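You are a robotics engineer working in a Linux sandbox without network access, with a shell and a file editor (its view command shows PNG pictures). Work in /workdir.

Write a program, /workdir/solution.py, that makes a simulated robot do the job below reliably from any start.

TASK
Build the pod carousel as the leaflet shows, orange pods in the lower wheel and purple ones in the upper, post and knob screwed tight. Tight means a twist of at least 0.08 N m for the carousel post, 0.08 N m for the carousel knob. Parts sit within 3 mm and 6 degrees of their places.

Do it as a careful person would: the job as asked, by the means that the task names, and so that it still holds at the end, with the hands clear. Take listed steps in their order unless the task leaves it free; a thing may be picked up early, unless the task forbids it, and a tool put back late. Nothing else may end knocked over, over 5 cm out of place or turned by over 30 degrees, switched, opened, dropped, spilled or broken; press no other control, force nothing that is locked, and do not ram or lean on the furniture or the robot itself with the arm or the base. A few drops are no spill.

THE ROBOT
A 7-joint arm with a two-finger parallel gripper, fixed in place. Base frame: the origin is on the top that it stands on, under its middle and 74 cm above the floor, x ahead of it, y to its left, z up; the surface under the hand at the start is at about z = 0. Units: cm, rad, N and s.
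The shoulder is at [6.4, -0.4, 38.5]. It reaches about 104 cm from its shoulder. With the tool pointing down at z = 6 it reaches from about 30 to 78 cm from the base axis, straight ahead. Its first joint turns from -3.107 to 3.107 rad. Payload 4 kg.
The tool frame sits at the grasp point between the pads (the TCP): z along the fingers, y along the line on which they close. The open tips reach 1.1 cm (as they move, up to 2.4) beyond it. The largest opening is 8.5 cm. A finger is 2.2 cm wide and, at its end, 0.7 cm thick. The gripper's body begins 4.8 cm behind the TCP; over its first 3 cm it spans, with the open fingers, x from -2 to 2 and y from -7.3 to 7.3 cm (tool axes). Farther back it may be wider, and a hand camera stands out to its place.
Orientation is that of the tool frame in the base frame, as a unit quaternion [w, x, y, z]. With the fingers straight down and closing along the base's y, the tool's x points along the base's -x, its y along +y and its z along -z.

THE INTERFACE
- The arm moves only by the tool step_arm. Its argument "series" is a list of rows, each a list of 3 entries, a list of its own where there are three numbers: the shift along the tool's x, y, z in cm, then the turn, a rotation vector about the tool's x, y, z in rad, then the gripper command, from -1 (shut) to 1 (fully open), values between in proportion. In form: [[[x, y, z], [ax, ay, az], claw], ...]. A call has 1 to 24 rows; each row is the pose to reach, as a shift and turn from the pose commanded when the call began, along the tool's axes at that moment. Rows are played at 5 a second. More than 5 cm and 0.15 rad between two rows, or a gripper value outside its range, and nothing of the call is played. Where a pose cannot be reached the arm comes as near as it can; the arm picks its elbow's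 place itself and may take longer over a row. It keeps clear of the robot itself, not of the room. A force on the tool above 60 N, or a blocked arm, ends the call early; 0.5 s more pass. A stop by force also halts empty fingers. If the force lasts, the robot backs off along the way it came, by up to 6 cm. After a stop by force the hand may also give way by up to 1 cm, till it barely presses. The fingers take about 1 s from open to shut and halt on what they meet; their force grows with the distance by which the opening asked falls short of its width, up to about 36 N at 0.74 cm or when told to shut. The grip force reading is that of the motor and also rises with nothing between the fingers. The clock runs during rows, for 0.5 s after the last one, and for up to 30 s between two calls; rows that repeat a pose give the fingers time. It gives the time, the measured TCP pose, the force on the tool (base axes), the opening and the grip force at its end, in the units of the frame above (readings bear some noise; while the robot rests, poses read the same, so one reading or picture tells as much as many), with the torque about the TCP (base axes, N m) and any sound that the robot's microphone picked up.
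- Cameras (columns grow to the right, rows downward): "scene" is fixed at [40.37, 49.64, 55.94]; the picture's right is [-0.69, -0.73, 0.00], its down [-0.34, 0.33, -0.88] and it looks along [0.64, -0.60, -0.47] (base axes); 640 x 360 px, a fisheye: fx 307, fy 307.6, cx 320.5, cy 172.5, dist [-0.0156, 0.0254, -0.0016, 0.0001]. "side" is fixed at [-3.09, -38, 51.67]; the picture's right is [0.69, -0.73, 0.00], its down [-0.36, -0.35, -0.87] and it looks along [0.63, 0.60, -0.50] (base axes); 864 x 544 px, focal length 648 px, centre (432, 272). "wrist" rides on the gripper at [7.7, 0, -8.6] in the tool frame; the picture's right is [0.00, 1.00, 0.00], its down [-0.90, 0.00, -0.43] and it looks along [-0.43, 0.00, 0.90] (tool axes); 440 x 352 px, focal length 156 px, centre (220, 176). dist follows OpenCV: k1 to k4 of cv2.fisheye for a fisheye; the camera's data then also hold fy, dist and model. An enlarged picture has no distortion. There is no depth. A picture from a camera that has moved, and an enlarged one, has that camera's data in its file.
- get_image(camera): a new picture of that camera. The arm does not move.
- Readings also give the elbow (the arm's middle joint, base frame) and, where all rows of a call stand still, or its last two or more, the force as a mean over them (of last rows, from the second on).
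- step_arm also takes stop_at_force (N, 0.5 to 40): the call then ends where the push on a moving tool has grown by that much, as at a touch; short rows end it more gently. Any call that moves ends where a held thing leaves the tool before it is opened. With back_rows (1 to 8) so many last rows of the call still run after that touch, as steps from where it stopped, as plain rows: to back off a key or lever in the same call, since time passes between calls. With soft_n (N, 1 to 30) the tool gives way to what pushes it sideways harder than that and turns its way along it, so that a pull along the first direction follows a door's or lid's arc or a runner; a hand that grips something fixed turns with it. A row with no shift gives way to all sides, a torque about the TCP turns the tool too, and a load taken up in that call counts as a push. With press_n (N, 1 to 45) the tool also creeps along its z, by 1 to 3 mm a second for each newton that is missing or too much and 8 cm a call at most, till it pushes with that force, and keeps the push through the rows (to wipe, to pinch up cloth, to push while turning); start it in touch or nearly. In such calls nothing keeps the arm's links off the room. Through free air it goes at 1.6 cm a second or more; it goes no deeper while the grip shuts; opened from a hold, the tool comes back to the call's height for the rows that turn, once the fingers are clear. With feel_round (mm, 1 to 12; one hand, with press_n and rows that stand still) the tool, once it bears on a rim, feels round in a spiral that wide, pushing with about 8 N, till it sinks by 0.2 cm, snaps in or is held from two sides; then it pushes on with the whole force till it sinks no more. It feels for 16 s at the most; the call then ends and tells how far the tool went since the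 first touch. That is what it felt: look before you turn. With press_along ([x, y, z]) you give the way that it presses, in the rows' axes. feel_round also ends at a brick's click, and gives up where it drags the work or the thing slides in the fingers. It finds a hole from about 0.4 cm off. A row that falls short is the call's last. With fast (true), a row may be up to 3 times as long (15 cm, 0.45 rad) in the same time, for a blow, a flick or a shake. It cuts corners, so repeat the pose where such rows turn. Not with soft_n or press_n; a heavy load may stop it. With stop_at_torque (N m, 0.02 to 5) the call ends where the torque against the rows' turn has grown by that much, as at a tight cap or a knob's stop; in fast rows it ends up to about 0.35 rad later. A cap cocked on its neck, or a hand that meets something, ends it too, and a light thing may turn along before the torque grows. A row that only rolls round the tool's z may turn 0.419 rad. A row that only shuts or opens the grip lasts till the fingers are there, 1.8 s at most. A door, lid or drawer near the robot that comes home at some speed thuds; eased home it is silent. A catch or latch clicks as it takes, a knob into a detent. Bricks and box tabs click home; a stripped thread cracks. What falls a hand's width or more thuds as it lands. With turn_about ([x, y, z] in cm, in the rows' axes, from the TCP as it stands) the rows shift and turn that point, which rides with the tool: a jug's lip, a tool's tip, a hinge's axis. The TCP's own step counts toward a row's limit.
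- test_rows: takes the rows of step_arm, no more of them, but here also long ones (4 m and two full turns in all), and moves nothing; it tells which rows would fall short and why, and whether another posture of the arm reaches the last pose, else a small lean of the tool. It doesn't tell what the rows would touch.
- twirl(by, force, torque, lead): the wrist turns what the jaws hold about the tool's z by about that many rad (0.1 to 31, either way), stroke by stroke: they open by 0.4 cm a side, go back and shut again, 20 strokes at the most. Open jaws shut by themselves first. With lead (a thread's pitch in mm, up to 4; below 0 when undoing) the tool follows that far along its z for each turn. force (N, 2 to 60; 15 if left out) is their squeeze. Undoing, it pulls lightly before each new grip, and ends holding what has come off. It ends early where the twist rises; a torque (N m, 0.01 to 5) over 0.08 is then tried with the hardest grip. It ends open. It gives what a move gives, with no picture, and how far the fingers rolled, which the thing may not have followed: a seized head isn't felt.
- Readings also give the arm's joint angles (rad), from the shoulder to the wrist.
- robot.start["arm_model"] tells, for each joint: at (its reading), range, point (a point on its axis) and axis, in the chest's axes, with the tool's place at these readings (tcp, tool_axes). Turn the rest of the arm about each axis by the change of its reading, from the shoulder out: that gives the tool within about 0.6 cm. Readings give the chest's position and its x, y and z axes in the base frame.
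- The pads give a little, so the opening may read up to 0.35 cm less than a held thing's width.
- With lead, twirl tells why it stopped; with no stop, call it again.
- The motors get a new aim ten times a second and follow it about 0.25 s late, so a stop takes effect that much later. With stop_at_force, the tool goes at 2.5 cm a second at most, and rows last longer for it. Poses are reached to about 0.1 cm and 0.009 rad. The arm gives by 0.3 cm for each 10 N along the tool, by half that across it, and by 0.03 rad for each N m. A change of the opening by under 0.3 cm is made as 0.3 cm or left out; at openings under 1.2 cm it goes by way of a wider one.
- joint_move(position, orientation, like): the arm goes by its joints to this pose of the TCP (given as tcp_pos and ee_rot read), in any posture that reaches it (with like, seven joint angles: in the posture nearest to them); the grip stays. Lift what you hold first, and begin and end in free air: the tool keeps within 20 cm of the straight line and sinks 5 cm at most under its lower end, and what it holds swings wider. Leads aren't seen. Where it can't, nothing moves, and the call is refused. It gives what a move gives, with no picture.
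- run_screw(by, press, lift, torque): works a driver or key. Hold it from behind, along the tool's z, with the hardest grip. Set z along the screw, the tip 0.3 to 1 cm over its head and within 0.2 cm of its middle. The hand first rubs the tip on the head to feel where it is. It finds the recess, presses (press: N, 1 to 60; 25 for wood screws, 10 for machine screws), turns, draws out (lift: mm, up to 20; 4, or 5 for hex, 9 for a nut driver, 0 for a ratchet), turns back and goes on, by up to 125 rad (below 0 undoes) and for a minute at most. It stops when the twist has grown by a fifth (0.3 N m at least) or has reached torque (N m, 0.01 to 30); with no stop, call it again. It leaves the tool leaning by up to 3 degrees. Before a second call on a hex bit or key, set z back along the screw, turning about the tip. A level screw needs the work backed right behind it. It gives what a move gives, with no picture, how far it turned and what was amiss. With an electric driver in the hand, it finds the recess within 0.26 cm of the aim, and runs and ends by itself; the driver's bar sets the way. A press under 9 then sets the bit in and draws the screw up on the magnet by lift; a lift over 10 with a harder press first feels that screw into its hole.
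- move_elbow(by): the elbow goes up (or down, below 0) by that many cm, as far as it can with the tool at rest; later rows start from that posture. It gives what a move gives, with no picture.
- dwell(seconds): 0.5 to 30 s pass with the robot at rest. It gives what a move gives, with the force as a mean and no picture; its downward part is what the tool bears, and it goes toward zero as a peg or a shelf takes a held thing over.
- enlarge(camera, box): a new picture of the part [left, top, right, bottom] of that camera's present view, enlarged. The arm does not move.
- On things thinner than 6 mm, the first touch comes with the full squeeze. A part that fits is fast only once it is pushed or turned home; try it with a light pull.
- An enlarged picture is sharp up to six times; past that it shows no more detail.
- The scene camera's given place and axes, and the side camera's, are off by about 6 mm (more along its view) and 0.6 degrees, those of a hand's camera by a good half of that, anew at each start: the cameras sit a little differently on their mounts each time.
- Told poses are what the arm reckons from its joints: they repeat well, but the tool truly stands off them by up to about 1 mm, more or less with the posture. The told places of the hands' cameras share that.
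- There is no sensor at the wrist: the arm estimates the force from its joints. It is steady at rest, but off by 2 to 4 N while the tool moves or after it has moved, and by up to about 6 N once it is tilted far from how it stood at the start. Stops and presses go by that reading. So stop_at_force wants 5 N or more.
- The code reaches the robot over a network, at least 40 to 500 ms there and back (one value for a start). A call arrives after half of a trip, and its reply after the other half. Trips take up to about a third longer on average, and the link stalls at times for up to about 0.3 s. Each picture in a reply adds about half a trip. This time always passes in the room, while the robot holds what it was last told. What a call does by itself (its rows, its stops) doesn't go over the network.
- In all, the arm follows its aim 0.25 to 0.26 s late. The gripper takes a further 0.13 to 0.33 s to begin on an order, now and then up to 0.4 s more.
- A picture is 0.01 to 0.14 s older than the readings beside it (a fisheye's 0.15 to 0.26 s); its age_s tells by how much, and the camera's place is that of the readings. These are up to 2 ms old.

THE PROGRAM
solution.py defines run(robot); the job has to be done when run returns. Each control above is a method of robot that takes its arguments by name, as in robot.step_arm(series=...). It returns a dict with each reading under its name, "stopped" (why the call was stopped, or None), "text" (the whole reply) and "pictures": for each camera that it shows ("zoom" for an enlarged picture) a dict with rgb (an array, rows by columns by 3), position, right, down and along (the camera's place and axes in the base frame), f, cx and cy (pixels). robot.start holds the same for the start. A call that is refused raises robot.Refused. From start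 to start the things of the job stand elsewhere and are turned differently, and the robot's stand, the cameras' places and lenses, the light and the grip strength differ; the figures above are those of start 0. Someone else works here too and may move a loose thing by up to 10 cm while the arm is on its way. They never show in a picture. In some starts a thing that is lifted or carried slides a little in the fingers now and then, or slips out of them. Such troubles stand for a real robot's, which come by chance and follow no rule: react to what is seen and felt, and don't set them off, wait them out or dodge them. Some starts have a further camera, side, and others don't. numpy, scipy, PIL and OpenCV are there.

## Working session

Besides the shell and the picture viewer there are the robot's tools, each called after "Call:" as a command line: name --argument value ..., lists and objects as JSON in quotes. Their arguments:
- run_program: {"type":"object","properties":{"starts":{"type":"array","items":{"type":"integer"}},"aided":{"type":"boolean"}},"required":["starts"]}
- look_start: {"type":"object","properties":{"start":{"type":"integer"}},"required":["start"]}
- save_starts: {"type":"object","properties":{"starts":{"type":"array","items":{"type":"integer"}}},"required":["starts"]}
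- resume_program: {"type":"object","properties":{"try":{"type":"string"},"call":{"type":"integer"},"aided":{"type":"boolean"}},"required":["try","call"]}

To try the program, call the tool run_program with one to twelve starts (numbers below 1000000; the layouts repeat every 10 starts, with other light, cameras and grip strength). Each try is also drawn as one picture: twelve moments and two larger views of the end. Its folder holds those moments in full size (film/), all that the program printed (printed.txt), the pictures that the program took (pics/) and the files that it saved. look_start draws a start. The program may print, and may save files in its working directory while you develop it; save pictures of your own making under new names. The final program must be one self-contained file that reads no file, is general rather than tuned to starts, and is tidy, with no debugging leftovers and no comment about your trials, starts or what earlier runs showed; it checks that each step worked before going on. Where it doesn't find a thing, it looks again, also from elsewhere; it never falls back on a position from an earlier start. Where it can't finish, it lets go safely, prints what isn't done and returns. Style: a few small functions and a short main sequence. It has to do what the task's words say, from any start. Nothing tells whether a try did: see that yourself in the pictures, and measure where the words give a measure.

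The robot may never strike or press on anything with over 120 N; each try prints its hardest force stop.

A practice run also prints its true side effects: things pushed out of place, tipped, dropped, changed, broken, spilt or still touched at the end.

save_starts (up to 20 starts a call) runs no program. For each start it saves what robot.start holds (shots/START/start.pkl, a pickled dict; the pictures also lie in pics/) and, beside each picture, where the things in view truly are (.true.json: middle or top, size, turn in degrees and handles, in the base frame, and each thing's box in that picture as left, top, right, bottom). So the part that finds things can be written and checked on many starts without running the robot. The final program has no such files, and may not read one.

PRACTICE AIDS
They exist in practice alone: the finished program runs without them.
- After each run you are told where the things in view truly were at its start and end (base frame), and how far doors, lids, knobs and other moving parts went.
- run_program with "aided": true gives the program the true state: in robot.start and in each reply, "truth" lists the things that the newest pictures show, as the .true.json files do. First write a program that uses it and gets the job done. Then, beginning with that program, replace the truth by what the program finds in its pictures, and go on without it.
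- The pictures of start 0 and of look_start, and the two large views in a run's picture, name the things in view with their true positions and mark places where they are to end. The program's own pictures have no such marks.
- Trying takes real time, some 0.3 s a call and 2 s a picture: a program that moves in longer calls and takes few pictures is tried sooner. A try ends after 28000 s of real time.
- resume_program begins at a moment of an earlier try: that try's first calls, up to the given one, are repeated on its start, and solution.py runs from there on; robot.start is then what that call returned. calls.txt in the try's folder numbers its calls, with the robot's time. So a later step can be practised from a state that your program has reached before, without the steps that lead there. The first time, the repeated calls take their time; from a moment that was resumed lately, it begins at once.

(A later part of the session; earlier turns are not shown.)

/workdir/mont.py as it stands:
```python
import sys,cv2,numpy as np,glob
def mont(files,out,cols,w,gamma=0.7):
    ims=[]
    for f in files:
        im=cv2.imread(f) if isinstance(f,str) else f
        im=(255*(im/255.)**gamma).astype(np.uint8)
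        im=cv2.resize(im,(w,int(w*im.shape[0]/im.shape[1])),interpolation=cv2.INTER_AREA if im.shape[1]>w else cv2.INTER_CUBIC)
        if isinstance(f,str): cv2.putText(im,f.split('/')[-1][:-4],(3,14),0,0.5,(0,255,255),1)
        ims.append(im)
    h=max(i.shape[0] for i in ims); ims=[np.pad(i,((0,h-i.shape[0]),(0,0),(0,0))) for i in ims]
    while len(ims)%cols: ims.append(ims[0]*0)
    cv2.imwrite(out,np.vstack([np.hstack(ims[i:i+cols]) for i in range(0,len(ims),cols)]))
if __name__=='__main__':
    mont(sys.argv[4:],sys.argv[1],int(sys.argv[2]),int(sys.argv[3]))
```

```bash
cd /workdir && cat src/e_arm.py src/z_dev.py
```

```text
# ---------------------------------------------------------------- moving and looking

class Arm:
    """The robot, with the pose it was last told and the part it holds.

    mount: the camera's true pose in its told one. datum: the robot's frame in one whose z is 0 on the table.
    """

    def __init__(self, robot, room):
        self.robot, self.room, self.held, self.claw, self.surveyed = robot, room, None, 1.0, False
        self.mount = self.datum = np.eye(4)
        self.read(robot.start)
        self.aim = self.pose

    def read(self, reply):
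        w, x, y, z = reply['ee_rot']
        self.pose = self.datum @ shift(reply['tcp_pos']) @ turn(Rotation.from_quat([x, y, z, w]).as_rotvec())
        self.q, self.opening = np.array(reply['joint angles']), reply['opening']

    def finish(self, reply, goal):
        """Takes in the reply to a move; tells whether the goal was reached."""
        self.read(reply)
        arrived = not reply['stopped'] and close(goal, self.pose, 0.7, 0.05)
        self.aim = goal if arrived else self.pose
        if self.held and ('left the tool' in reply['text'] or self.opening < self.held.shape.grip[1] - 0.55):
            self.lose()
        return arrived

    def lose(self):
        shape, self.held = self.held.shape, None
        self.room.upset.add(shape)
        self.room.last_seen = place_of(self.pose) * [1, 1, 0]
        raise Dropped(f'the {shape.name} left the fingers')

    @property
    def load(self):
        return [Thing(self.held.shape, self.pose @ self.held.pose)] if self.held else []

    def body(self):
        """Points on the hand and on what it holds, in the tool's frame."""
        hand = hand_points(round(self.opening, 1))
        return np.vstack([hand, carry(self.held.pose, self.held.shape.hull)]) if self.held else hand

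    def line(self, goal, force=None, step=3.0):
        """Moves straight to a pose, stopping at a touch if a force is given; tells whether it got there."""
        start, way = self.aim, inv(self.aim) @ goal
        count = int(max(norm(place_of(way)) / step, norm(rotvec(way)) / 0.12)) + 1
        shares = np.arange(1, count + 1)[:24] / count
        rows = [[(place_of(way) * share).tolist(), (rotvec(way) * share).tolist(), self.claw] for share in shares]
        reply = self.robot.step_arm(series=rows, **({'stop_at_force': force} if force else {}))
        if count <= 24:
            return self.finish(reply, goal)
        return self.finish(reply, start @ shift(rows[-1][0]) @ turn(rows[-1][1])) and self.line(goal, force, step)

    def grip(self, opening):
        claw, self.claw = self.claw, float(np.clip(opening / 4.25 - 1, -1, 1))
        if claw != self.claw:
            self.finish(self.robot.step_arm(series=[[[0, 0, 0], [0, 0, 0], self.claw]] * 2), self.aim)

    def swing(self, q):
        """Goes to a posture by the joints."""
        pose = tool_at(q)
        x, y, z, w = Rotation.from_matrix(pose[:3, :3]).as_quat().tolist()
        position = place_of(inv(self.datum) @ pose).tolist()
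        try:
            reply = self.robot.joint_move(position=position, orientation=[w, x, y, z], like=q.tolist())
        except self.robot.Refused:
            raise Retry('a move was refused') from None
        if not self.finish(reply, pose) and reply['stopped']:
            raise Retry('the arm was stopped on its way')

    def routes(self, goal):
        """Ways to a pose, the low and direct ones first: each is where to rise to and the postures to go by from there."""
        ends = []
        for level in range(0, 50, 2):
            start, end = lifted(self.aim, level), joints(lifted(goal, level))
            posture = self.q if start is self.aim else np.unwrap([self.q, joints(start)], axis=0)[1]
            if not ends or abs(np.subtract(ends[-1][1:], [posture, end])).max() > 0.01:
                ends.append((start, posture, end))
                yield start, chain(posture, end)
                if self.held and (way := straight_chain(posture, end)) is not None:
                    yield start, way
        x, y, z, yaw, lean = np.random.default_rng(0).uniform([-25, -25, 20, -4, -0.6], [25, 25, 42, 4, 0.9], (250, 5)).T
        tools = shift(self.room.stack[0].middle + np.transpose([x, y, z])) @ pointing(yaw, lean)
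        vias = joints(tools[strain(tools, 0) < 2])
        for via in sorted(vias, key=lambda via: norm(via - ends[0][1]) + norm(via - ends[0][2])):
            for start, posture, end in ends[len(ends) // 3::len(ends) // 2 + 1]:
                yield start, np.vstack([chain(posture, via), chain(via, end)[1:]])

    def route(self, goal):
        """The first way to a pose that clears everything, else the one that comes least near to things."""
        relief, body, options = self.room.relief(), self.body(), []
        for start, way in self.routes(goal):
            danger = relief.danger(carry(tool_at(np.linspace(way[:-1], way[1:], 9)[1:].reshape(-1, 7)[:-1]), body))
            options.append((danger, start, way[1:]))
            if not danger:
                break
        return min(options, key=lambda option: option[0])[1:]

    def travel(self, goal):
        if not close(self.aim, goal):
            start, postures = self.route(goal)
            if start is not self.aim:
                self.line(start)
            for q in postures:
                self.swing(q)
        if not close(self.aim, goal, 0.01, 0.001) and not self.line(goal):
            raise Retry('the arm fell short')

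    def carry_to(self, goal):
        """Travels with a load; if the goal is high up, keeps the load low until it is close by."""
        relief, body, back = self.room.relief(), self.body(), place_of(self.aim - goal) * [1, 1, 0]
        rise = carry(goal, body)[:, 2].min() - 6
        if rise > 4 and self.aim[2, 3] < goal[2, 3] - 4:
            for distance, angle in product((14, 17, 20, 24), (0, 25, -25, 50, -50)):
                stop = shift(carry(turn(Z, angle * DEG), [back])[0] * distance / (norm(back) + 0.1) - rise * Z) @ goal
                if distance < norm(back) - 3 and strain(stop[None], rise) < 2 and not relief.danger(carry(stop, body)):
                    self.travel(stop)
                    break
        self.travel(goal)

    def picture(self, frame=None):
        reply = self.robot.enlarge(camera='wrist', box=frame) if frame else self.robot.get_image(camera='wrist')
        return View(reply['pictures']['zoom' if frame else 'wrist'], self.pose, self.opening, self.mount, self.datum)

    def zoom(self, things, margin=1.2):
        """An enlarged picture of these things."""
        points = carry(inv(self.pose @ LENS @ self.mount), np.vstack([piece for thing in things for piece in thing.pieces]))
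        size = np.array([WIDE, HIGH])
        pixels = (size / 2 + FOCAL * points[:, :2] / np.maximum(points[:, 2:], 1)).clip(0, size)
        low, high = pixels.min(0), pixels.max(0)
        half = size / 2 * np.clip(((high - low + 2 * margin * FOCAL / norm(points.mean(0))) / size).max(), 1 / 6, 0.99)
        centre = np.clip((low + high) / 2, half, size - half)
        return self.picture([*(centre - half).tolist(), *(centre + half).tolist()])

    def effort(self, tools):
        return 0.25 * norm((joints(tools) - self.q) * [1, 1, 1, 1, 1, 1, 0.5], axis=-1)

    def look_at(self, point, eyes, distances=(21, 26, 32)):
        """Brings the camera safely over a point, on another side than the eyes used so far, and adds it to these."""
        options = box(np.arange(0, 360, 20) * DEG, np.array([0, 25, 50, -25]) * DEG, distances, np.array([-10, 8]) * DEG)
        yaw, lean, distance, inward = options.T
        aims = place_of(LENS) + distance[:, None] * (np.outer(np.cos(inward), Z) - np.outer(np.sin(inward), X))
        tools = shift(point) @ pointing(yaw, lean) @ shift(-aims)
        slant = (place_of(tools @ LENS) - point) / distance[:, None]
        cost = strain(tools, 0) + self.effort(tools) + 0.08 * distance + 4 * (1 - slant[:, 2])
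        for eye in eyes:
            cost += 3 * (slant @ (eye - point) / norm(eye - point) > 0.95)
        if self.held:
            cost += 2 * (inward > 0)
        relief, body = self.room.relief(), self.body()
        for tool in tools[np.argsort(cost)[:np.isfinite(cost).sum()]]:
            if not relief.danger(carry(tool, body) - 1.5 * Z):
                self.travel(tool)
                eyes.append(place_of(tool @ LENS))
                return True
        return False


def close(pose, other, distance=1.2, angle=0.15):
    way = inv(pose) @ other
    return norm(place_of(way)) < distance and norm(rotvec(way)) < angle


def lifted(pose, level):
    """The pose raised straight up toward a level, as far as the arm can follow."""
    for rise in np.arange(level - pose[2, 3], 0.5, -2):
        if np.isfinite(strain(pose[None], rise)[0]):
            return up(rise) @ pose
    return pose


def chain(start, end):
    """Postures from one to another, with the joints turning evenly."""
    return np.linspace(start, end, int(abs(end - start)[:6].max() / 0.8) + 2)


def straight_chain(start, end):
    """Postures from one to another that keep the tool on a straight line, if there are such."""
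    tools = tool_at(np.linspace(start, end, int((abs(end - start) * [2, 2, 2, 2, 2, 2, 1]).max()) + 2))
    tools[:, :3, 3] = np.linspace(*place_of(tools[[0, -1]]), len(tools))
    way = np.vstack([start, joints(tools[1:])])
    if np.isfinite(strain(tools[1:], 0)).all() and abs(np.diff(way, axis=0)).max() < 1.2:
        return way

# ---- development harness (never part of the final program)
import pickle, zlib, base64, time, traceback, io, json
np.set_printoptions(precision=2, suppress=True, linewidth=200)
NAMES={'carousel foot':FOOT,'carousel post':POST,'brass bearing':BEARING,'pod wheel':WHEEL,'spacer sleeve':SLEEVE,'carousel knob':KNOB,'hazelnut coffee pod':ORANGE,'espresso coffee pod':PURPLE}
class D: known=[]; n=CALL0; t=0; pic=0; truth=[]; f=None; views=[]; depth=0; arm=None; step=0
def log(*a):
    if D.f is None: D.f=open('trace.txt','w')
    print('%d %.0f'%(D.n,D.t),' '*D.depth,*a,file=D.f); D.f.flush()
def moved(T):
    for t in T:
        c=[k for k in D.known if k['name']==t['name']]
        k=min(c,key=lambda k:norm(np.subtract(k['centre'],t['centre']))) if c else None
        d=norm(np.subtract(k['centre'],t['centre'])) if k else 99
        if d>0.45 and t['centre'][2]<2.3 or d>.25 and 'foot' in t['name']:
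            log('TRUTH',t['name'],t['centre'],'tilt',t.get('tilt'),'nearest known',k and k['centre']); D.known.insert(0,t)
            if k and len(c)==1 and 'pod' not in t['name']: D.known.remove(k)
class Proxy:
    def __init__(s,r): s._r=r; s.start=r.start; s.Refused=r.Refused
    def __getattr__(s,name):
        def call(**k):
            try: r=getattr(s._r,name)(**k)
            except s._r.Refused as e:
                D.n+=1; log('REFUSED',name,str(e)[:300]); raise
            D.n+=1; D.t=r.get('time',D.t)
            if r.get('truth'): D.truth=r['truth']; moved(D.truth)
            if name in('get_image','enlarge'): D.pic+=1
            else:
                extra=' '.join(f'{a}={b}' for a,b in k.items() if a not in('series','position','orientation','like'))
                first=r['text'].split('\n')[0]
                note=(r['stopped'] or '')+(' | '+r['text'].split('time:')[0].replace('\n',' ')[:260] if not first.startswith('time') else '')
                if name=='twirl': note+=' rolled %s '%r.get('fingers rolled')+' '.join(l for l in r['text'].split('\n') if l.startswith(('torque','strokes','sound')))
                elif 'sound' in r['text'] or 'left the' in r['text']: note+=' ## '+' '.join(l for l in r['text'].split('\n') if 'sound' in l or 'left the' in l)
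                log('.',name[:5],extra,'p',np.array(r['tcp_pos']),'F',np.array(r['contact_force']).round(1),'o',r['opening'],'g',r['finger_force'],note)
            return r
        return call
def desc(T): return 'yaw%d lean%d'%(np.degrees(heading(np.cross(Z,T[:3,1]))),np.degrees(np.arctan2(T[2,0],-T[2,2])).round())
def err(thing):
    c=[t for t in D.truth if NAMES.get(t['name']) is thing.shape]
    if not c: return ''
    t=min(c,key=lambda t:norm(thing.middle-t['centre']))
    return 'err%s tilt %.0f/%s'%(thing.middle-t['centre'],np.degrees(np.arccos(thing.pose[2,2].clip(-1,1))),t.get('tilt'))+(' yaw %.0f/%s'%(np.degrees(heading(thing.pose[:3,0]))%90,round(t['yaw']%90)) if thing.shape is WHEEL else '')
def show(v):
    if isinstance(v,Thing): return '<%s %s m%.2f>'%(v.shape.name,v.middle,v.match)
    if isinstance(v,Shape): return v.name
    if isinstance(v,np.ndarray) and v.shape==(4,4): return '%s %s'%(v[:3,3],desc(v))
    if isinstance(v,(tuple,list)): return '('+', '.join(map(show,v[:8]))+')'
    if isinstance(v,(float,np.floating)): return '%.2f'%v
    if isinstance(v,(np.ndarray,int,bool,str,np.bool_)) or v is None: return str(v)[:60]
    return ''
def traced(name,after=None):
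    if name not in globals(): return
    f=globals()[name]
    def g(*a,**k):
        log(name,*filter(None,map(show,a))); D.depth+=1
        try: r=f(*a,**k)
        except Exception as e: D.depth-=1; log('!!',name,type(e).__name__,e); raise
        D.depth-=1
        if r is not None or after: log('=',name,show(r),after(r,*a) if after else '')
        return r
    globals()[name]=g
_pic=Arm.picture
def picture(self,*a,**k):
    v=_pic(self,*a,**k); v.number=D.pic
    D.views.append(dict(n=D.n,pic=D.pic,tool=v.tool,opening=v.opening,told=v.told,camera=v.camera,truth=D.truth,fits=[],step=D.step,
        load=[(t.shape.name,t.pose) for t in self.load],stack=[(t.shape.name,t.pose) for t in self.room.stack],loose=[(t.shape.name,t.pose) for t in self.room.loose],wood=self.room.wood)); v.record=D.views[-1]
    return v
Arm.picture=picture
_fit=fit
def fit(view,things,*a,**k):
    before=[(t.shape.name,t.pose) for t in things]
    m=_fit(view,things,*a,**k)
    if hasattr(view,'record'): view.record['fits'].append((m,[(t.shape.name,t.pose) for t in things],before))
    D.match=m
    return m
for _n in 'bring find_foot examine take set_aside screw mount release search plan_grasp lower inspect insert in_the_way stand_clear align_wheels recover'.split(): traced(_n)
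traced('calibrate',lambda r,arm,foot:'mount %s %s datum %.2f foot %s'%(arm.mount[:3,3],np.degrees(rotvec(arm.mount)),arm.datum[2,3],err(foot)))
traced('survey',lambda r,arm:'; '.join(map(show,arm.room.loose))+' leaflet %s'%[p[:2,3] for p in arm.room.leaflets])
traced('confirm',lambda r,*a:'pic%d m%.2f '%(D.pic,D.match)+(err(r) if r else ''))
traced('check_hold',lambda r,arm,*a:'pic%d m%.2f hold %s axis %s '%(D.pic,D.match,arm.held.middle,arm.held.pose[:3,2])+err(arm.load[0]))
for _n in('carousel_in_place','locate_carousel'): traced(_n,lambda r,arm,*a:'pic%d m%.2f %s '%(D.pic,D.match,arm.room.stack[0].pose[:2,3])+' '.join(err(t) for t in arm.room.stack if t.shape in(FOOT,WHEEL)))
_shows=shows
def shows(view,part,*a):
    r=_shows(view,part,*a); log('shows',part.shape.name,'%.2f'%r,err(part)); return r
class Pick(pickle.Pickler):
    def persistent_id(s,o): return o.name if isinstance(o,Shape) else None
    def reducer_override(s,o):
        return NotImplemented
def dump(arm):
    pack=lambda v:('T',v.shape.name,v.pose,{k:w for k,w in v.__dict__.items() if k not in('shape','pose')}) if isinstance(v,Thing) else ('S',v.name) if isinstance(v,Shape) else ('L',type(v).__name__,[pack(w) for w in v]) if isinstance(v,(list,set)) else ('V',v.astype(np.float32) if isinstance(v,np.ndarray) and v.size>999 and v.dtype==float else v)
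    return zlib.compress(pickle.dumps([{k:pack(v) for k,v in o.__dict__.items() if k not in('robot','room')} for o in(arm,arm.room)]))
def undump(b,arm):
    BY={s.name:s for s in SHAPES}
    un=lambda v:Thing(BY[v[1]],v[2],**v[3]) if v[0]=='T' else BY[v[1]] if v[0]=='S' else {'list':list,'set':set}[v[1]](map(un,v[2])) if v[0]=='L' else v[1]
    for o,d in zip((arm,arm.room),pickle.loads(zlib.decompress(b))): o.__dict__.update({k:un(v) for k,v in d.items()})
class Halt(BaseException): pass
_advance,_build=advance,build
def build(arm):
    D.arm=arm
    if STATE: undump(base64.b64decode(STATE),arm)
    _build(arm)
def advance(arm,shape,*a):
    if D.step!=len(arm.room.stack) and not arm.held:
        D.step=len(arm.room.stack); open('state_%d_call%d.bin'%(D.step,D.n),'wb').write(dump(arm))
    if D.step>UNTIL: raise Halt
    log('======== advance',D.step,shape.name,'cpu %.0f'%time.process_time())
    return _advance(arm,shape,*a)
_print=print
def print(*a,**k):
    if not k: log('PRINT',*a)
    _print(*a,**k)
_run=run
def run(robot):
    D.known=list(robot.start.get('truth',[])); P=Proxy(robot)
    try: _run(P)
    except Halt: pass
    except Exception: print(traceback.format_exc()[-1500:])
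    print('calls',D.n,'pics',D.pic,'time',D.t,'cpu %.0f'%time.process_time())
    pickle.dump(D.views,open('views.pkl','wb'))
```

```bash
cd /workdir && sed -n 1,290p src/f_job.py
```

```text
# ---------------------------------------------------------------- getting one's bearings

TILES = [[0, 24, 220, 200], [220, 24, 440, 200]]
CALIBRATION_POSES = [(135, 0, (7.7, 0, 33)), (120, 0, (0, 0, 14)), (70, 0, (7, 9, 15)), (30, 25, (0, 0, 19)),
                     (0, 0, (10, 0, 17)), (-50, 0, (1, 0, 13)), (-90, 0, (7, -9, 15)), (-120, 25, (3, 0, 15))]


def sweep(arm, xy, yaws, frames):
    """Pictures taken while the hand turns round high over a place."""
    out = np.subtract(xy[:2], SHOULDER[:2])
    xy = SHOULDER[:2] + out * np.clip(norm(out), 32, 58) / norm(out)
    views = []
    for yaw in sorted(yaws, reverse=bool(arm.q[6] > 0)):
        for q in chain(arm.q, joints(shift([*xy, 38]) @ pointing(heading(out) + yaw * DEG, 0)))[1:]:
            arm.swing(q)
        views += [arm.picture(frame) for frame in frames]
    return views


def wood_colour(views, point, share):
    """The table's colour round a point, taken at this percentile of the pixels there."""
    ground = GROUND[norm(GROUND - point * [1, 1, 0], axis=1) < 30]
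    samples = []
    for view in views:
        pixels = view.project(ground)
        column, row = pixels[view.inside(pixels)].astype(int).T
        samples.append(view.image[row, column, 1:][~view.hand_mask()[row, column]])
    return np.percentile(np.vstack(samples), share, axis=0)


def find_foot(arm):
    here = place_of(arm.pose)
    arm.line(lifted(arm.aim, 36))
    for angle, frames in product((0, 30, -30, 60, -60), ([None], TILES)):
        place = carry(turn(Z, angle * DEG), [here * 42 / norm(here[:2]) if angle else here])[0]
        views = sweep(arm, place, (-135, -45, 45, 135), frames)
        wood = wood_colour(views, place, 70)
        feet = [foot for view in views for foot in detect(view, wood, view.hand_mask(), [], [(FOOT, 0)])]
        for foot in sorted(feet, key=lambda foot: -foot.match)[:2]:
            sweep(arm, foot.middle, [np.copysign(144, arm.q[6])], [])
            view = arm.zoom([foot], 3)
            if settle(view, foot, 1.0) and fit(view, [foot], [0.3, 0.3, 0.8, 0, 0, 0]) > 0.4:
                return foot
    raise GiveUp('the foot was not found')


def calibrate(arm, foot):
    """Finds the camera's true place on the hand and the table's level, from how the foot looks from several sides."""
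    relief, sights = arm.room.relief(), []
    for yaw, lean, aim in CALIBRATION_POSES:
        yaws = heading(foot.middle) + np.add(yaw, (0, 15, -15, 30, -30)) * DEG
        tools = shift(foot.middle) @ pointing(yaws, lean * DEG) @ shift(np.negative(aim))
        safe = [tool for tool in tools[strain(tools, 0) < 2] if not relief.danger(carry(tool, arm.body()))]
        if safe:
            arm.travel(safe[0])
            view, seen = arm.zoom([foot]), Thing(FOOT, foot.pose)
            if fit(view, [seen], [0.5, 0.5, 0.5, 0, 0, 0]) and fit(view, [seen], [0.1, 0.1, 0.2, 0, 0, 0]) > 0.45:
                sights.append((view.told, carry(inv(view.camera), [seen.point(1)])[0]))
    if len(sights) < 5:
        raise Retry('too few views of the foot')

    def misfit(x):
        misses = []
        for told, seen in sights:
            miss, way = carry(inv(told @ shift(x[:3]) @ turn(x[3:6])), [x[6:]])[0] - seen, seen / norm(seen)
            misses.append((miss - 0.75 * way * (miss @ way)) / (0.001 * norm(seen)))
        return np.concatenate([*misses, x[:3] / 0.5, x[3:6] / 0.007, [(x[8] - 1) / 0.15]])

    x = least_squares(misfit, [0] * 6 + [*foot.point(1)], loss='soft_l1').x
    arm.mount, arm.datum, foot.pose = shift(x[:3]) @ turn(x[3:6]), up(1 - x[8]), shift([*x[6:8], 0])
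    arm.pose, arm.aim = arm.datum @ arm.pose, arm.datum @ arm.aim


def survey(arm):
    """Finds the foot, calibrates the camera on it and maps the table."""
    foot = find_foot(arm)
    views = sweep(arm, foot.middle, range(-144, 145, 72), TILES)
    wood = wood_colour(views, foot.middle, 58)
    arm.room = Room([foot], wood).mapped(views)
    calibrate(arm, foot)
    for view in views:
        view.camera = arm.datum @ view.told @ arm.mount
    arm.room = Room([foot], wood, arm.room.find_leaflet(views)).mapped(views)
    arm.surveyed = True


def search(arm, shape):
    """A loose part of this shape; if none is known, looks round the table for one."""
    room, looked = arm.room, []
    while not any(thing.shape is shape for thing in room.loose):
        places = GROUND[(room.clearings() > 4) & (norm(GROUND - room.stack[0].middle, axis=1) < 55)]
        for place in looked:
            places = places[norm(places - place, axis=1) > 17]
        if len(places) < 20:
            room.doubted.clear()
            raise Retry(f'no {shape.name} was found')
        looked.append(places[norm(places - room.last_seen, axis=1).argmin()])
        if len(looked) > 1:
            room.upset.add(shape)
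        if arm.look_at(looked[-1], [], (32, 38)):
            room.see(arm.picture([95, 0, 345, 200]))
            room.see(arm.picture())
    relief, parts = room.relief(), [thing for thing in room.loose if thing.shape is shape]
    return max(parts, key=lambda part: part.match + (0.02 if shape in PODS else -0.002) * norm(part.middle)
               - 9 * np.isinf(awkwardness(relief, part)))


def confirm(arm, part):
    """Looks at the part and its neighbours from where the hand is; returns it as it lies now, if it is there."""
    room = arm.room
    room.see(arm.picture())
    for near in room.like(part)[:1]:
        view, seen = arm.zoom([near], 1.5), Thing(part.shape, near.pose)
        others = [thing for thing in room.loose + room.stack if thing is not near and norm(thing.middle - part.middle) < 20]
        settle(view, seen, 0.3, others)
        if settle(view, seen, 0.08, others) > 0.36 and visible_edges(view, [seen], others)[2] > 0.4:
            near.pose, near.match, near.blur = seen.pose, seen.match, seen.blur
            return near


def examine(arm, part, eyes):
    """Looks at a doubtful part from two more sides; returns it, or forgets it if it does not show."""
    for _ in range(2):
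        if arm.look_at(part.middle, eyes) and (seen := confirm(arm, part)):
            return seen
    for thing in arm.room.like(part):
        arm.room.loose.remove(thing)
        arm.room.doubted.append(thing)


def pods_in(wheel, stack):
    return [thing for thing in stack if thing.shape in PODS and abs(thing.pose[2, 3] - wheel.pose[2, 3]) < 1]


def cups_of(wheel):
    return wheel.pose @ shift(CUPS + 0.35 * Z)


def fit_carousel(view, stack, others):
    """Fits the place of the carousel and the turn of each wheel; returns how well they match."""
    fit(view, stack, [0.3, 0.3, 0, 0, 0, 0.06], others)
    for wheel in (thing for thing in stack if thing.shape is WHEEL):
        tier = [wheel] + pods_in(wheel, stack)
        rest = others + [thing for thing in stack if thing not in tier]
        if visible_edges(view, tier, rest)[2] > 0.3:
            fit(view, tier, [0, 0, 0, 0, 0, 0.06], rest)
    return fit(view, stack, [0.05, 0.05, 0, 0, 0, 0], others)


def carousel_in_place(arm):
    """Whether the carousel, seen from where the hand is, stands as it is believed to."""
    stack, view = arm.room.stack, arm.zoom(arm.room.stack)
    seen = [Thing(thing.shape, thing.pose) for thing in stack]
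    before, after = match(view, stack, arm.load), fit_carousel(view, seen, arm.load)
    moved = max(norm(thing.middle - old.middle) for thing, old in zip(seen, stack))
    return after > 0.33 and (moved < 0.25 or after < before + 0.05)


def locate_carousel(arm, eyes):
    """Goes to look down on the carousel and corrects its place; returns the view."""
    stack = arm.room.stack
    for attempt in range(4):
        if arm.look_at(stack[0].point(12 if len(stack) > 1 else 2), eyes):
            seen = [Thing(thing.shape, thing.pose) for thing in stack]
            if attempt:
                fit(arm.picture(), seen, [0.4 * attempt ** 2, 0.4 * attempt ** 2, 0, 0, 0, 0.3], arm.load)
            view = arm.zoom(seen)
            if fit_carousel(view, seen, arm.load) > 0.36:
                stack[:] = seen
                return view
    raise Retry('the carousel was not seen')


def shows(view, part, stack):
    """How well the view shows a part in its place on the carousel."""
    others = [thing for thing in stack if norm(thing.middle - part.middle) > 0.5 or thing.shape is not part.shape]
    return fit(view, [Thing(part.shape, part.pose)], [0.08, 0.08, 0, 0, 0, 0], others)


def inspect(arm):
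    """Looks whether the last parts are on the carousel, from up to three sides, and strikes out those that are not."""
    room, eyes = arm.room, []
    wheels = [k for k, thing in enumerate(room.stack) if thing.shape is WHEEL]
    doubtful = {len(room.stack) - 1, *range(wheels[-1] + 1 if wheels else 99, len(room.stack))} - {0}
    for _ in range(3):
        view = locate_carousel(arm, eyes)
        doubtful = {k for k in doubtful if shows(view, room.stack[k], room.stack) < 0.38}
        if not doubtful:
            return
    for k in sorted(doubtful, reverse=True):
        room.upset.add(room.stack[k].shape)
        room.last_seen = room.stack.pop(k).middle * [1, 1, 0]
    raise Retry('a part is missing from the carousel')


# ---------------------------------------------------------------- planning holds and places

SPINS = np.arange(0, 360, 15) * DEG
HOVER, LIFT, CLEAR = 7.0, 2.5, 1.5
POST_TOP = 14.95


def grasps(part, fine=False):
    """The tool poses that close across the part, with the finger tips just clear of what lies under them."""
    axis, (height, width) = part.pose[:3, 2], part.shape.grip
    if part.lying:
        yaws, rolls = heading(axis) + np.array([0, np.pi]), np.arange(-24, 25, 12) * DEG
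        heights = (3.5, 6, 9) if part.shape is POST else [height]
    else:
        step = 90 if part.shape is WHEEL else 5 if fine else 15
        yaws, rolls = heading(part.pose[:3, 0]) + np.arange(45, 405, step) * DEG, [0]
        heights = [height if axis[2] > 0 else min(height, 1.5)]
    yaw, roll, lean, height = box(yaws, rolls, np.arange(-60, 71, 5 if fine else 10) * DEG, heights).T
    tools = shift(place_of(part.pose @ up(height))) @ turn(Z, yaw) @ turn(X, roll) @ pointing(0, lean) @ up(1.1 - tip(width))
    lowest = carry(tools, box((-1.1, 1.1), (-width / 2 - 1.15, width / 2 + 1.15), [tip(width)]))[..., 2].min(1)
    rise = np.maximum(0, (1.05 if part.shape is WHEEL else 0.2) - lowest)
    return (up(rise) @ tools)[rise < 1.1 * (np.cos(lean) + abs(np.sin(lean))) - 0.3]


def hold_of(tool, part):
    """The part's pose in the hand. A lying part counts as rolled about its axis until it is square to the fingers."""
    hold = inv(tool) @ part.pose
    return hold @ turn(Z, -np.arctan(hold[1, 0] / hold[1, 1])) if part.lying else hold


def rate(relief, tools, opening, rise):
    """The cost of working at these tool poses and of rising from them."""
    cost = strain(tools, rise) + 1.5 * (1 + tools[:, 2, 2]) + 0.5 * np.maximum(-tools[:, 2, 0], 0) + 25 * abs(tools[:, 2, 1])
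    some = np.isfinite(cost)
    cost[some] += relief.crowding(carry(tools[some], hand_points(round(opening, 1))))
    return cost


def awkwardness(relief, part, slant=np.pi):
    """The least cost of taking a part with the hand at most so far off its axis."""
    tools = grasps(part)
    tools = tools[tools[:, :3, 2] @ part.pose[:3, 2] <= -np.cos(slant)]
    return rate(relief, tools, part.shape.grip[1] + 0.9, HOVER).min()


@dataclass
class Seats:
    """Poses at which a part may be put down, their costs, and the length of the straight way down to them."""
    poses: np.ndarray
    costs: np.ndarray
    run_in: float
    screwed: bool = False

    def best(self, relief, shape, hold, effort=None):
        """The least cost, and its seat, for a part that has this pose in the hand."""
        if self.screwed and (hold[2, 2] > -np.cos(2 * DEG) or norm(hold[:2, 3]) > 0.25):
            return np.inf, None
        tools = self.poses @ inv(hold)
        cost = self.costs + rate(relief, tools, shape.grip[1] + 0.8, max(self.run_in + CLEAR, 5))
        if effort:
            cost += effort(up(self.run_in + CLEAR) @ tools)
        return cost.min(), self.poses[cost.argmin()]


def carousel_seats(stack, shape):
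    """Where the next part goes."""
    wheels = [thing for thing in stack if thing.shape is WHEEL]
    if shape in PODS:
        pods = pods_in(wheels[-1], stack)
        cups = [cup for cup in cups_of(wheels[-1]) if all(norm(place_of(cup - pod.pose)) > 3 for pod in pods)]
        poses = np.concatenate([cup @ turn(Z, SPINS) for cup in cups])
        return Seats(poses, np.zeros(len(poses)), 1.3)
    spins = heading(wheels[0].pose[:3, 0]) + SPINS[::6] if shape is WHEEL and wheels else SPINS
    level = sum({FOOT: 1.85, POST: 1.4}.get(thing.shape, thing.shape.height) for thing in stack if thing.shape not in PODS)
    level, top = {POST: (level, FOOT.height), KNOB: (POST_TOP - 1, POST_TOP)}.get(shape, (level, POST_TOP))
    return Seats(shift(place_of(stack[0].pose)) @ up(level) @ turn(Z, spins), 0 * spins, top - level, shape in THREADS)


def table_seats(room, part, tilt):
    """Bare places where the part can be put down, with the cost of taking it up again in a better hold."""
    shape, foot = part.shape, room.stack[0]
    relief = room.relief(part, [Thing(CAROUSEL, foot.pose)])
    spare = room.clearings() - (7 if tilt and shape is POST else shape.radius)
    cost = (0.015 * norm(GROUND - part.middle, axis=1) + 0.3 * np.maximum(7 - spare, 0) + 99 * (spare < 1.5)
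            + 0.15 * np.maximum(abs(norm(GROUND - SHOULDER * X, axis=1) - 53) - 7, 0)
            + 0.3 * np.maximum(20 - norm(GROUND - foot.middle, axis=1), 0)
            + 0.3 * np.maximum(25 - distances(relief.at(GROUND, 3) < 20), 0))
    poses, costs = [], []
    for _ in range(7):
        k = cost.argmin()
        for yaw in heading(GROUND[k]) + np.array([90, 130, -90, -130] if tilt else [0]) * DEG:
            seat = resting(shape, tilt, yaw, GROUND[k])
            spins = [0] if tilt else SPINS[::2]
```

```bash
cd /workdir && sed -n 290,561p src/f_job.py
```

```text
            spins = [0] if tilt else SPINS[::2]
            poses += list(seat.pose @ turn(Z, spins))
            costs += len(spins) * [cost[k] + awkwardness(relief, seat, (2 if shape in THREADS and not tilt else 63) * DEG)]
        cost[norm(GROUND - GROUND[k], axis=1) < 9] = 99
    return Seats(np.array(poses), np.array(costs), 1.0)


def ways_on(room, part):
    """Where a part can go once it is held, each with the cost of the detour: to its place, or to be taken afresh."""
    if part.shape is still_to_do(room.stack)[0]:
        yield 0, carousel_seats(room.stack, part.shape)
    yield 8, table_seats(room, part, 0)
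    for tilt in part.shape.rests:
        if tilt % 180:
            yield 18, table_seats(room, part, tilt)


def plan_grasp(arm, part, limit):
    """The tool pose and opening with which to take the part, if possible so that it can go straight to its place."""
    room, shape, tools = arm.room, part.shape, grasps(part, limit > 10)
    relief, cleared = room.relief(), room.relief(part)
    openings = shape.grip[1] + np.array([1.6, 0.9])
    costs = np.array([rate(relief, tools, opening, HOVER) for opening in openings]) + [[0], [0.7]]
    costs = np.where(costs < limit, costs + arm.effort(up(HOVER) @ tools) + 0.1 * norm(place_of(tools) - part.middle, axis=1),
                     np.inf)
    for bad in room.bad_holds:
        costs += 4 * ((norm(place_of(tools - bad), axis=1) < 1.5) & (norm((tools - bad)[:, :3, :3], axis=(1, 2)) < 0.4))
    total = np.full(costs.shape, np.inf)
    for detour, seats in ways_on(room, part):
        known = {}
        for k in np.flatnonzero(costs.min(0) + detour < total.min()):
            hold = hold_of(tools[k], part)
            key = tuple(hold[:3, 2:].round(1).ravel() + 0)
            if key not in known:
                known[key] = seats.best(cleared, shape, hold)[0]
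            total[:, k] = np.minimum(total[:, k], costs[:, k] + detour + known[key])
        if total.min() < costs.min() + detour + 8:
            break
    width, k = np.unravel_index(total.argmin(), total.shape)
    return (tools[k], openings[width]) if np.isfinite(total.min()) else (None, None)


def in_the_way(room):
    """A part to move before its time, if any: one that the carousel will hem in, or one that hems in the next part."""
    foot, (due, *later) = room.stack[0], still_to_do(room.stack)
    now, then = room.relief(), room.relief(also=[Thing(CAROUSEL, foot.pose)])
    for part in room.loose:
        if part.shape in later and part.shape is not BEARING and norm(part.middle - foot.middle) < 25:
            if awkwardness(now, part) + 10 < awkwardness(then, part):
                return part
    parts = [part for part in room.loose if part.shape is due]
    if not any(np.isfinite(awkwardness(now, part)) for part in parts):
        for part, other in product(parts, room.loose):
            if other is not part and np.isfinite(awkwardness(now, other) + awkwardness(room.relief(other), part)):
                return other


# ---------------------------------------------------------------- handling

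THREADS = {POST: (1.25, 17), KNOB: (1.0, 25)}   # the pitch in mm, and the least turn that brings the part home
TIGHT = 0.15
NUDGES = np.array([(0, 0), (0, 0), (1, 0), (-1, 0), (0, 1), (0, -1), (2, 0), (-2, 0)]) @ [0.17 * X, 0.17 * Y]


def approach(arm, shape, part):
    """Brings the hand over the part, or any of this shape; returns it, just seen, and the tool pose and opening to take it."""
    seen, eyes = None, []
    for _ in range(8):
        part = part or search(arm, shape)
        arm.room.last_seen = part.middle
        tool, opening = plan_grasp(arm, part, 6 * 2 ** len(eyes))
        if opening and seen and close(arm.aim, up(HOVER) @ tool):
            return part, tool, opening
        if opening:
            arm.travel(up(HOVER) @ tool)
            arm.grip(opening)
        seen = opening and confirm(arm, part)
        part = seen or examine(arm, part, eyes)
    raise Retry(f'found no hold on the {shape.name}')


def take(arm, shape, part):
    """Lifts the part, or any of this shape, off the table."""
    part, tool, opening = approach(arm, shape, part)
    arm.grip(opening)
    force = 7 if arm.room.relief().to_leaflet(carry(tool, arm.body())).min() > 0 else 15
    arm.line(up(HOVER - 3) @ tool, force)
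    if arm.line(tool, force) or close(arm.pose, tool, 0.45):
        arm.grip(shape.grip[1] - 0.3 if shape in PODS else 0)
    if not -0.45 < arm.opening - shape.grip[1] < 0.25 or shape in PODS and arm.opening < shape.grip[1] - 0.18:
        arm.grip(opening)
        arm.line(up(HOVER) @ tool)
        arm.room.bad_holds.append(tool)
        raise Retry(f'the fingers missed the {shape.name}')
    arm.room.loose.remove(part)
    arm.held = Thing(shape, hold_of(arm.pose, part))
    arm.held.pose = shift(-arm.held.middle * Y) @ arm.held.pose
    arm.line(up(LIFT) @ tool)


def check_hold(arm):
    """Looks whether the part has slid in the fingers and, if so, measures how it sits now."""
    shape, believed, view = arm.held.shape, arm.load[0], arm.zoom(arm.load, 1.8)
    axis, pivot, spin = arm.held.pose[:3, 2], arm.pose @ up(tip(arm.opening) - 1.1), 0.015 * (shape is WHEEL)
    axes = arm.pose @ turn(Y, np.arctan2(axis[0], axis[2]))
    best = still = fit(view, [Thing(shape, believed.pose)], [0.03, 0.03, 0.03, 0, 0.003, spin], axes=axes)
    for pitch, (x, z) in product((0, 0.2, -0.2), ((0, 0), (0, 0.7), (0.6, 0), (-0.6, 0))):
        seen = Thing(shape, pivot @ shift([x, 0, z]) @ turn(Y, pitch) @ inv(pivot) @ believed.pose)
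        fit(view, [seen], [0.2, 0.04, 0.2, 0, 0.05, 2 * spin], axes=axes)
        score = fit(view, [seen], [0.06, 0.02, 0.06, 0, 0.02, spin], axes=axes) - 0.04 * norm(seen.middle - believed.middle)
        if score > max(best, still + 0.08):
            best, arm.held.pose = score, inv(arm.pose) @ seen.pose


def bring(arm, seats):
    """Carries the held part over the best of the seats; returns that, and whether the part was there already."""
    cost, seat = seats.best(arm.room.relief(), arm.held.shape, arm.held.pose, arm.effort)
    if not np.isfinite(cost):
        raise Retry(f'no way to put the {arm.held.shape.name} down')
    goal = up(seats.run_in + CLEAR) @ seat @ inv(arm.held.pose)
    there = close(arm.aim, goal)
    arm.carry_to(goal)
    return seat, there


def lower(arm, seat, gap, force):
    """Lowers the held part until it is gap over its seat or touches; returns the height that is left."""
    tool = seat @ inv(arm.held.pose)
    if arm.load[0].pose[2, 3] < seat[2, 3] + 1 or arm.line(up(0.7) @ tool, force, 0.3):
        arm.line(up(gap) @ tool, 6, 0.15)
    return arm.load[0].pose[2, 3] - seat[2, 3]


def release(arm, rise):
    shape, arm.held = arm.held.shape, None
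    arm.grip(shape.grip[1] + 0.8)
    arm.line(up(rise) @ arm.aim)


def set_aside(arm, seats):
    """Puts the held part down on the table."""
    for attempt in range(4):
        seat, there = bring(arm, seats)
        if attempt and there:
            break
        check_hold(arm)
    part = Thing(arm.held.shape, seat, 0.5)
    lower(arm, seat, -1.0, 7)
    release(arm, HOVER)
    arm.room.upset.add(part.shape)
    arm.room.loose.append(part)


def insert(arm, seats, seat, nudge):
    """Lowers the held part into its seat, aiming off by a nudge; if it does not go in, lifts it out again."""
    shape, above = arm.held.shape, arm.aim
    aimed = shift(turn(Z, heading(np.cross(Z, above[:3, 1])))[:3, :3] @ nudge) @ seat
    arm.line(up(seats.run_in + 0.4) @ aimed @ inv(arm.held.pose))
    gap, force, enough = (0.1, 7, 0.5) if shape in PODS else (0.1, 7, 0.8) if seats.screwed else (-0.3, 12, 0.35)
    left = lower(arm, aimed, gap, force)
    if enough < left < seats.run_in - 1.15:
        left = lower(arm, aimed, gap, force)
    if left > enough:
        arm.line(up(seats.run_in + CLEAR - left) @ arm.aim)
    return left <= enough


def screw(arm):
    """Turns the held part down its thread until it is tight."""
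    shape, arm.held = arm.held.shape, None
    (pitch, least), rolled = THREADS[shape], 0
    for _ in range(7):
        reply = arm.robot.twirl(by=31, force=20, torque=TIGHT, lead=pitch)
        arm.finish(reply, arm.aim)
        rolled += reply['fingers rolled']
        tight = 'rose to the torque' in reply['text']
        if tight and (rolled > least or reply['fingers rolled'] < 0.5):
            break
    arm.aim = arm.pose
    arm.grip(shape.grip[1] + 1.6)
    arm.line(up(HOVER) @ arm.aim)
    if not (tight and rolled > least):
        raise GiveUp(f'the {shape.name} could not be screwed tight')


def mount(arm):
    """Puts the held part in its place on the carousel."""
    shape, stack, nudges, checked = arm.held.shape, arm.room.stack, iter(NUDGES), False
    for _ in range(2 * len(NUDGES)):
        seats = carousel_seats(stack, shape)
        seat, there = bring(arm, seats)
        if checked and there and insert(arm, seats, seat, next(nudges, NUDGES[0])):
            break
        check_hold(arm)
        if not carousel_in_place(arm):
            locate_carousel(arm, [])
        checked = True
    else:
        raise Retry(f'the {shape.name} did not go into place')
    if seats.screwed:
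        screw(arm)
    else:
        release(arm, max(seats.run_in + CLEAR, 5))
    stack.append(Thing(shape, seat))


def best_way(arm, ways):
    """The cheapest of the ways on for the held part."""
    relief, options = arm.room.relief(), []
    for detour, seats in ways:
        options.append((detour + seats.best(relief, arm.held.shape, arm.held.pose)[0], detour, seats))
        if options[-1][0] < detour + 8:
            break
    return min(options, key=lambda option: option[:2])[1:]


def advance(arm, shape):
    """Fetches a part and mounts it or, where the hold or the time does not suit that, puts it down to be taken afresh."""
    if not arm.held:
        early = in_the_way(arm.room)
        take(arm, early.shape if early else shape, early)
    detour, seats = best_way(arm, ways_on(arm.room, arm.load[0]))
    if detour:
        set_aside(arm, seats)
    else:
        mount(arm)
        inspect(arm)


# ---------------------------------------------------------------- the job

ORDER = [FOOT, POST, BEARING, WHEEL] + 4 * [ORANGE] + [SLEEVE, WHEEL] + 4 * [PURPLE] + [KNOB]


def still_to_do(stack):
    shapes = ORDER.copy()
    for thing in stack:
        shapes.remove(thing.shape)
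    return shapes


def build(arm):
    tries = Counter()
    while shapes := still_to_do(arm.room.stack):
        tries[len(shapes)] += 1
        if tries[len(shapes)] > 12:
            raise GiveUp(f'the {shapes[0].name} could not be mounted')
        try:
            advance(arm, shapes[0]) if arm.surveyed else survey(arm)
        except Retry as trouble:
            print('Trying again:', trouble)


def stand_clear(arm):
    """Puts down whatever is still held and lifts the hand away."""
    with suppress(Retry):
        if arm.held:
            set_aside(arm, best_way(arm, [way for way in ways_on(arm.room, arm.load[0]) if way[0]])[1])
    with suppress(Retry):
        if arm.held:
            arm.line(up(-carry(arm.aim, arm.body())[:, 2].min()) @ arm.aim, force=7)
            release(arm, HOVER)
    arm.line(lifted(arm.aim, 30))


def run(robot):
    arm = Arm(robot, Room([], None))
    try:
        build(arm)
    except GiveUp as trouble:
        print(f'Not finished: {trouble}. Not mounted:', ', '.join(shape.name for shape in still_to_do(arm.room.stack)))
    stand_clear(arm)
```

```bash
cd /workdir && export OMP_NUM_THREADS=1 && cat tmp/t11.py && cat build.py && cat dv.py && time python tmp/t11.py 21 22 24 25 26 27 29 2>&1 | tail -40
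```

```text
exec(open('dv.py').read())
RM=pickle.load(open('tmp/rooms.pkl','rb')); BY={s.name:s for s in SHAPES}
def room_of(s):
    th=[Thing(BY[n],p,m) for n,p,m in RM[s][0]]; r=Room(th[:1],RM[s][6],RM[s][2]); r.loose=th[1:]; r.oddness,r.table,r.floor=RM[s][1].copy(),RM[s][3],RM[s][4]; return r
def jitter(r,rng):
    for t in list(r.loose):
        r.loose.remove(t); c=r.clearings().reshape(250,250); new=t
        for _ in range(40):
            xy=t.middle[:2]+rng.uniform(-1,1,2)*(3 if t.shape is WHEEL else 14); n=resting(t.shape,t.shape.rests[0],rng.uniform(0,7),xy); n.match=.5
            i=(np.vstack(n.pieces)[:,:2]+125).astype(int)
            if c[i[:,0],i[:,1]].min()>2.5 and norm(n.middle-[6,0,0])<90: new=n; break
        r.loose.append(new)
def dry(r,quiet):
    arm=Arm.__new__(Arm); arm.room=r; arm.held=None; arm.q=joints(shift(r.stack[0].point(25))@pointing(0,0)); out=[]; n=0
    while (S:=still_to_do(r.stack)) and n<30:
        n+=1; early=in_the_way(r); part=early or search(arm,S[0]); sh=part.shape; tool,op=plan_grasp(arm,part,999)
        if op is None: out.append(f'{sh.name[:4]} NOGRASP {part.middle.round()} {part.pose[:3,2].round(1)}'); r.loose.remove(part); r.stack.append(Thing(sh,carousel_seats(r.stack,sh).poses[0])); continue
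        c0=rate(r.relief(),tool[None],op,HOVER)[0]; r.loose.remove(part); arm.held=Thing(sh,hold_of(tool,part))
        d,seats=best_way(arm,ways_on(r,part)); c,seat=seats.best(r.relief(),sh,arm.held.pose); arm.held=None
        if not quiet or c0>6 or c>6 or early: out.append('%s%s%s r%d y%d l%d ro%d %.1f/%.1f'%('EARLY '*bool(early),sh.name[:2],'*'*(d//8),norm(part.middle),heading(tool[:3,0]-tool[:3,2]*0+0)/DEG,np.degrees(np.arctan2(tool[2,0],-tool[2,2])).round(),np.degrees(tool[2,1]),c0,c))
        (r.loose if d else r.stack).append(Thing(sh,seat,.5))
    return n,'|'.join(out)
if __name__=='__main__':
  for a in sys.argv[1:]:
    s=int(a); r=room_of(s%100); t0=time.time()
    if s>=100: jitter(r,np.random.default_rng(s))
    print(s,*dry(r,True),flush=True)
"""build.py [final] | [dev] [resume RUN STEP] [until N] [extra FILE]"""
import sys,glob,base64,zlib
a=sys.argv[1:]
src=''.join(open(f).read() for f in sorted(glob.glob('/workdir/src/[a-y]_*.py')))
if 'final' not in a:
    state='None'; until=int(a[a.index('until')+1]) if 'until' in a else 99
    if 'resume' in a:
        i=a.index('resume'); f=glob.glob(f'/workdir/runs/{a[i+1]}*/state_{a[i+2]}_call*.bin')[0]; print(f)
        state=repr(base64.b64encode(open(f,'rb').read()).decode()); state+='\nCALL0='+f.split('_call')[1][:-4]
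    src+=f'\n\nCALL0=0\nSTATE={state}\nUNTIL={until}\n'+open('/workdir/src/z_dev.py').read()
    if 'extra' in a: src+=open(a[a.index('extra')+1]).read()
open('/workdir/solution.py','w').write(src)
compile(src,'solution.py','exec')
import glob,pickle,sys,time,os
exec(''.join(open(f).read() for f in sorted(glob.glob('/workdir/src/[a-y]_*.py'))))
from mont import mont
np.set_printoptions(precision=3,suppress=True,linewidth=170)
def mkview(e,mount=np.eye(4)):
    T=shift(e['p']); T[:3,:3]=e['R']; v=View(e['pic'],T,e['opening'],mount); v.rgb=e['pic']['rgb']; v.truth=e['truth']; v.tag=e['tag']; return v
def overlay(v,things,others=(),k=2,crop=False,col=(0,0,255)):
    im=cv2.resize(v.rgb[:,:,::-1],None,fx=k,fy=k,interpolation=cv2.INTER_CUBIC); U=[]
    for t in things:
        P,n,_=visible_edges(v,[t],[o for o in list(things)+list(others) if o is not t]); u=(v.project(P)+.5)*k-.5; U.append(u)
        for x in u: cv2.circle(im,tuple((x*16).astype(int)),14,col,-1,cv2.LINE_AA,4)
    if crop:
        U=np.vstack(U); c=(U.max(0)+U.min(0))/2; h=int((U.max(0)-U.min(0)).max()/2+15); im=cv2.getRectSubPix(im,(2*h,2*h),tuple(c))
    return im
NAMES={'carousel foot':FOOT,'carousel post':POST,'brass bearing':BEARING,'pod wheel':WHEEL,'spacer sleeve':SLEEVE,'carousel knob':KNOB,'hazelnut coffee pod':ORANGE,'espresso coffee pod':PURPLE}
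def logs(s): return pickle.load(open(f'/workdir/runs/008_start{s}/log.pkl','rb'))
STARTS=(21,22,24,25,26,27,29)
21 16 
22 16 po* r35 y-130 l-30 ro11 7.7/1.9
24 16 
25 18 
26 16 be r89 y-38 l55 ro0 22.6/0.6
27 16 EARLY kn* r51 y9 l-10 ro0 0.6/1.8
29 18 
real	1m18.850s
user	1m10.674s
sys	0m8.080s
```

```bash
cd /workdir && python build.py dev && cp -r src tmp/src_run012
```

```text
(no output)
```

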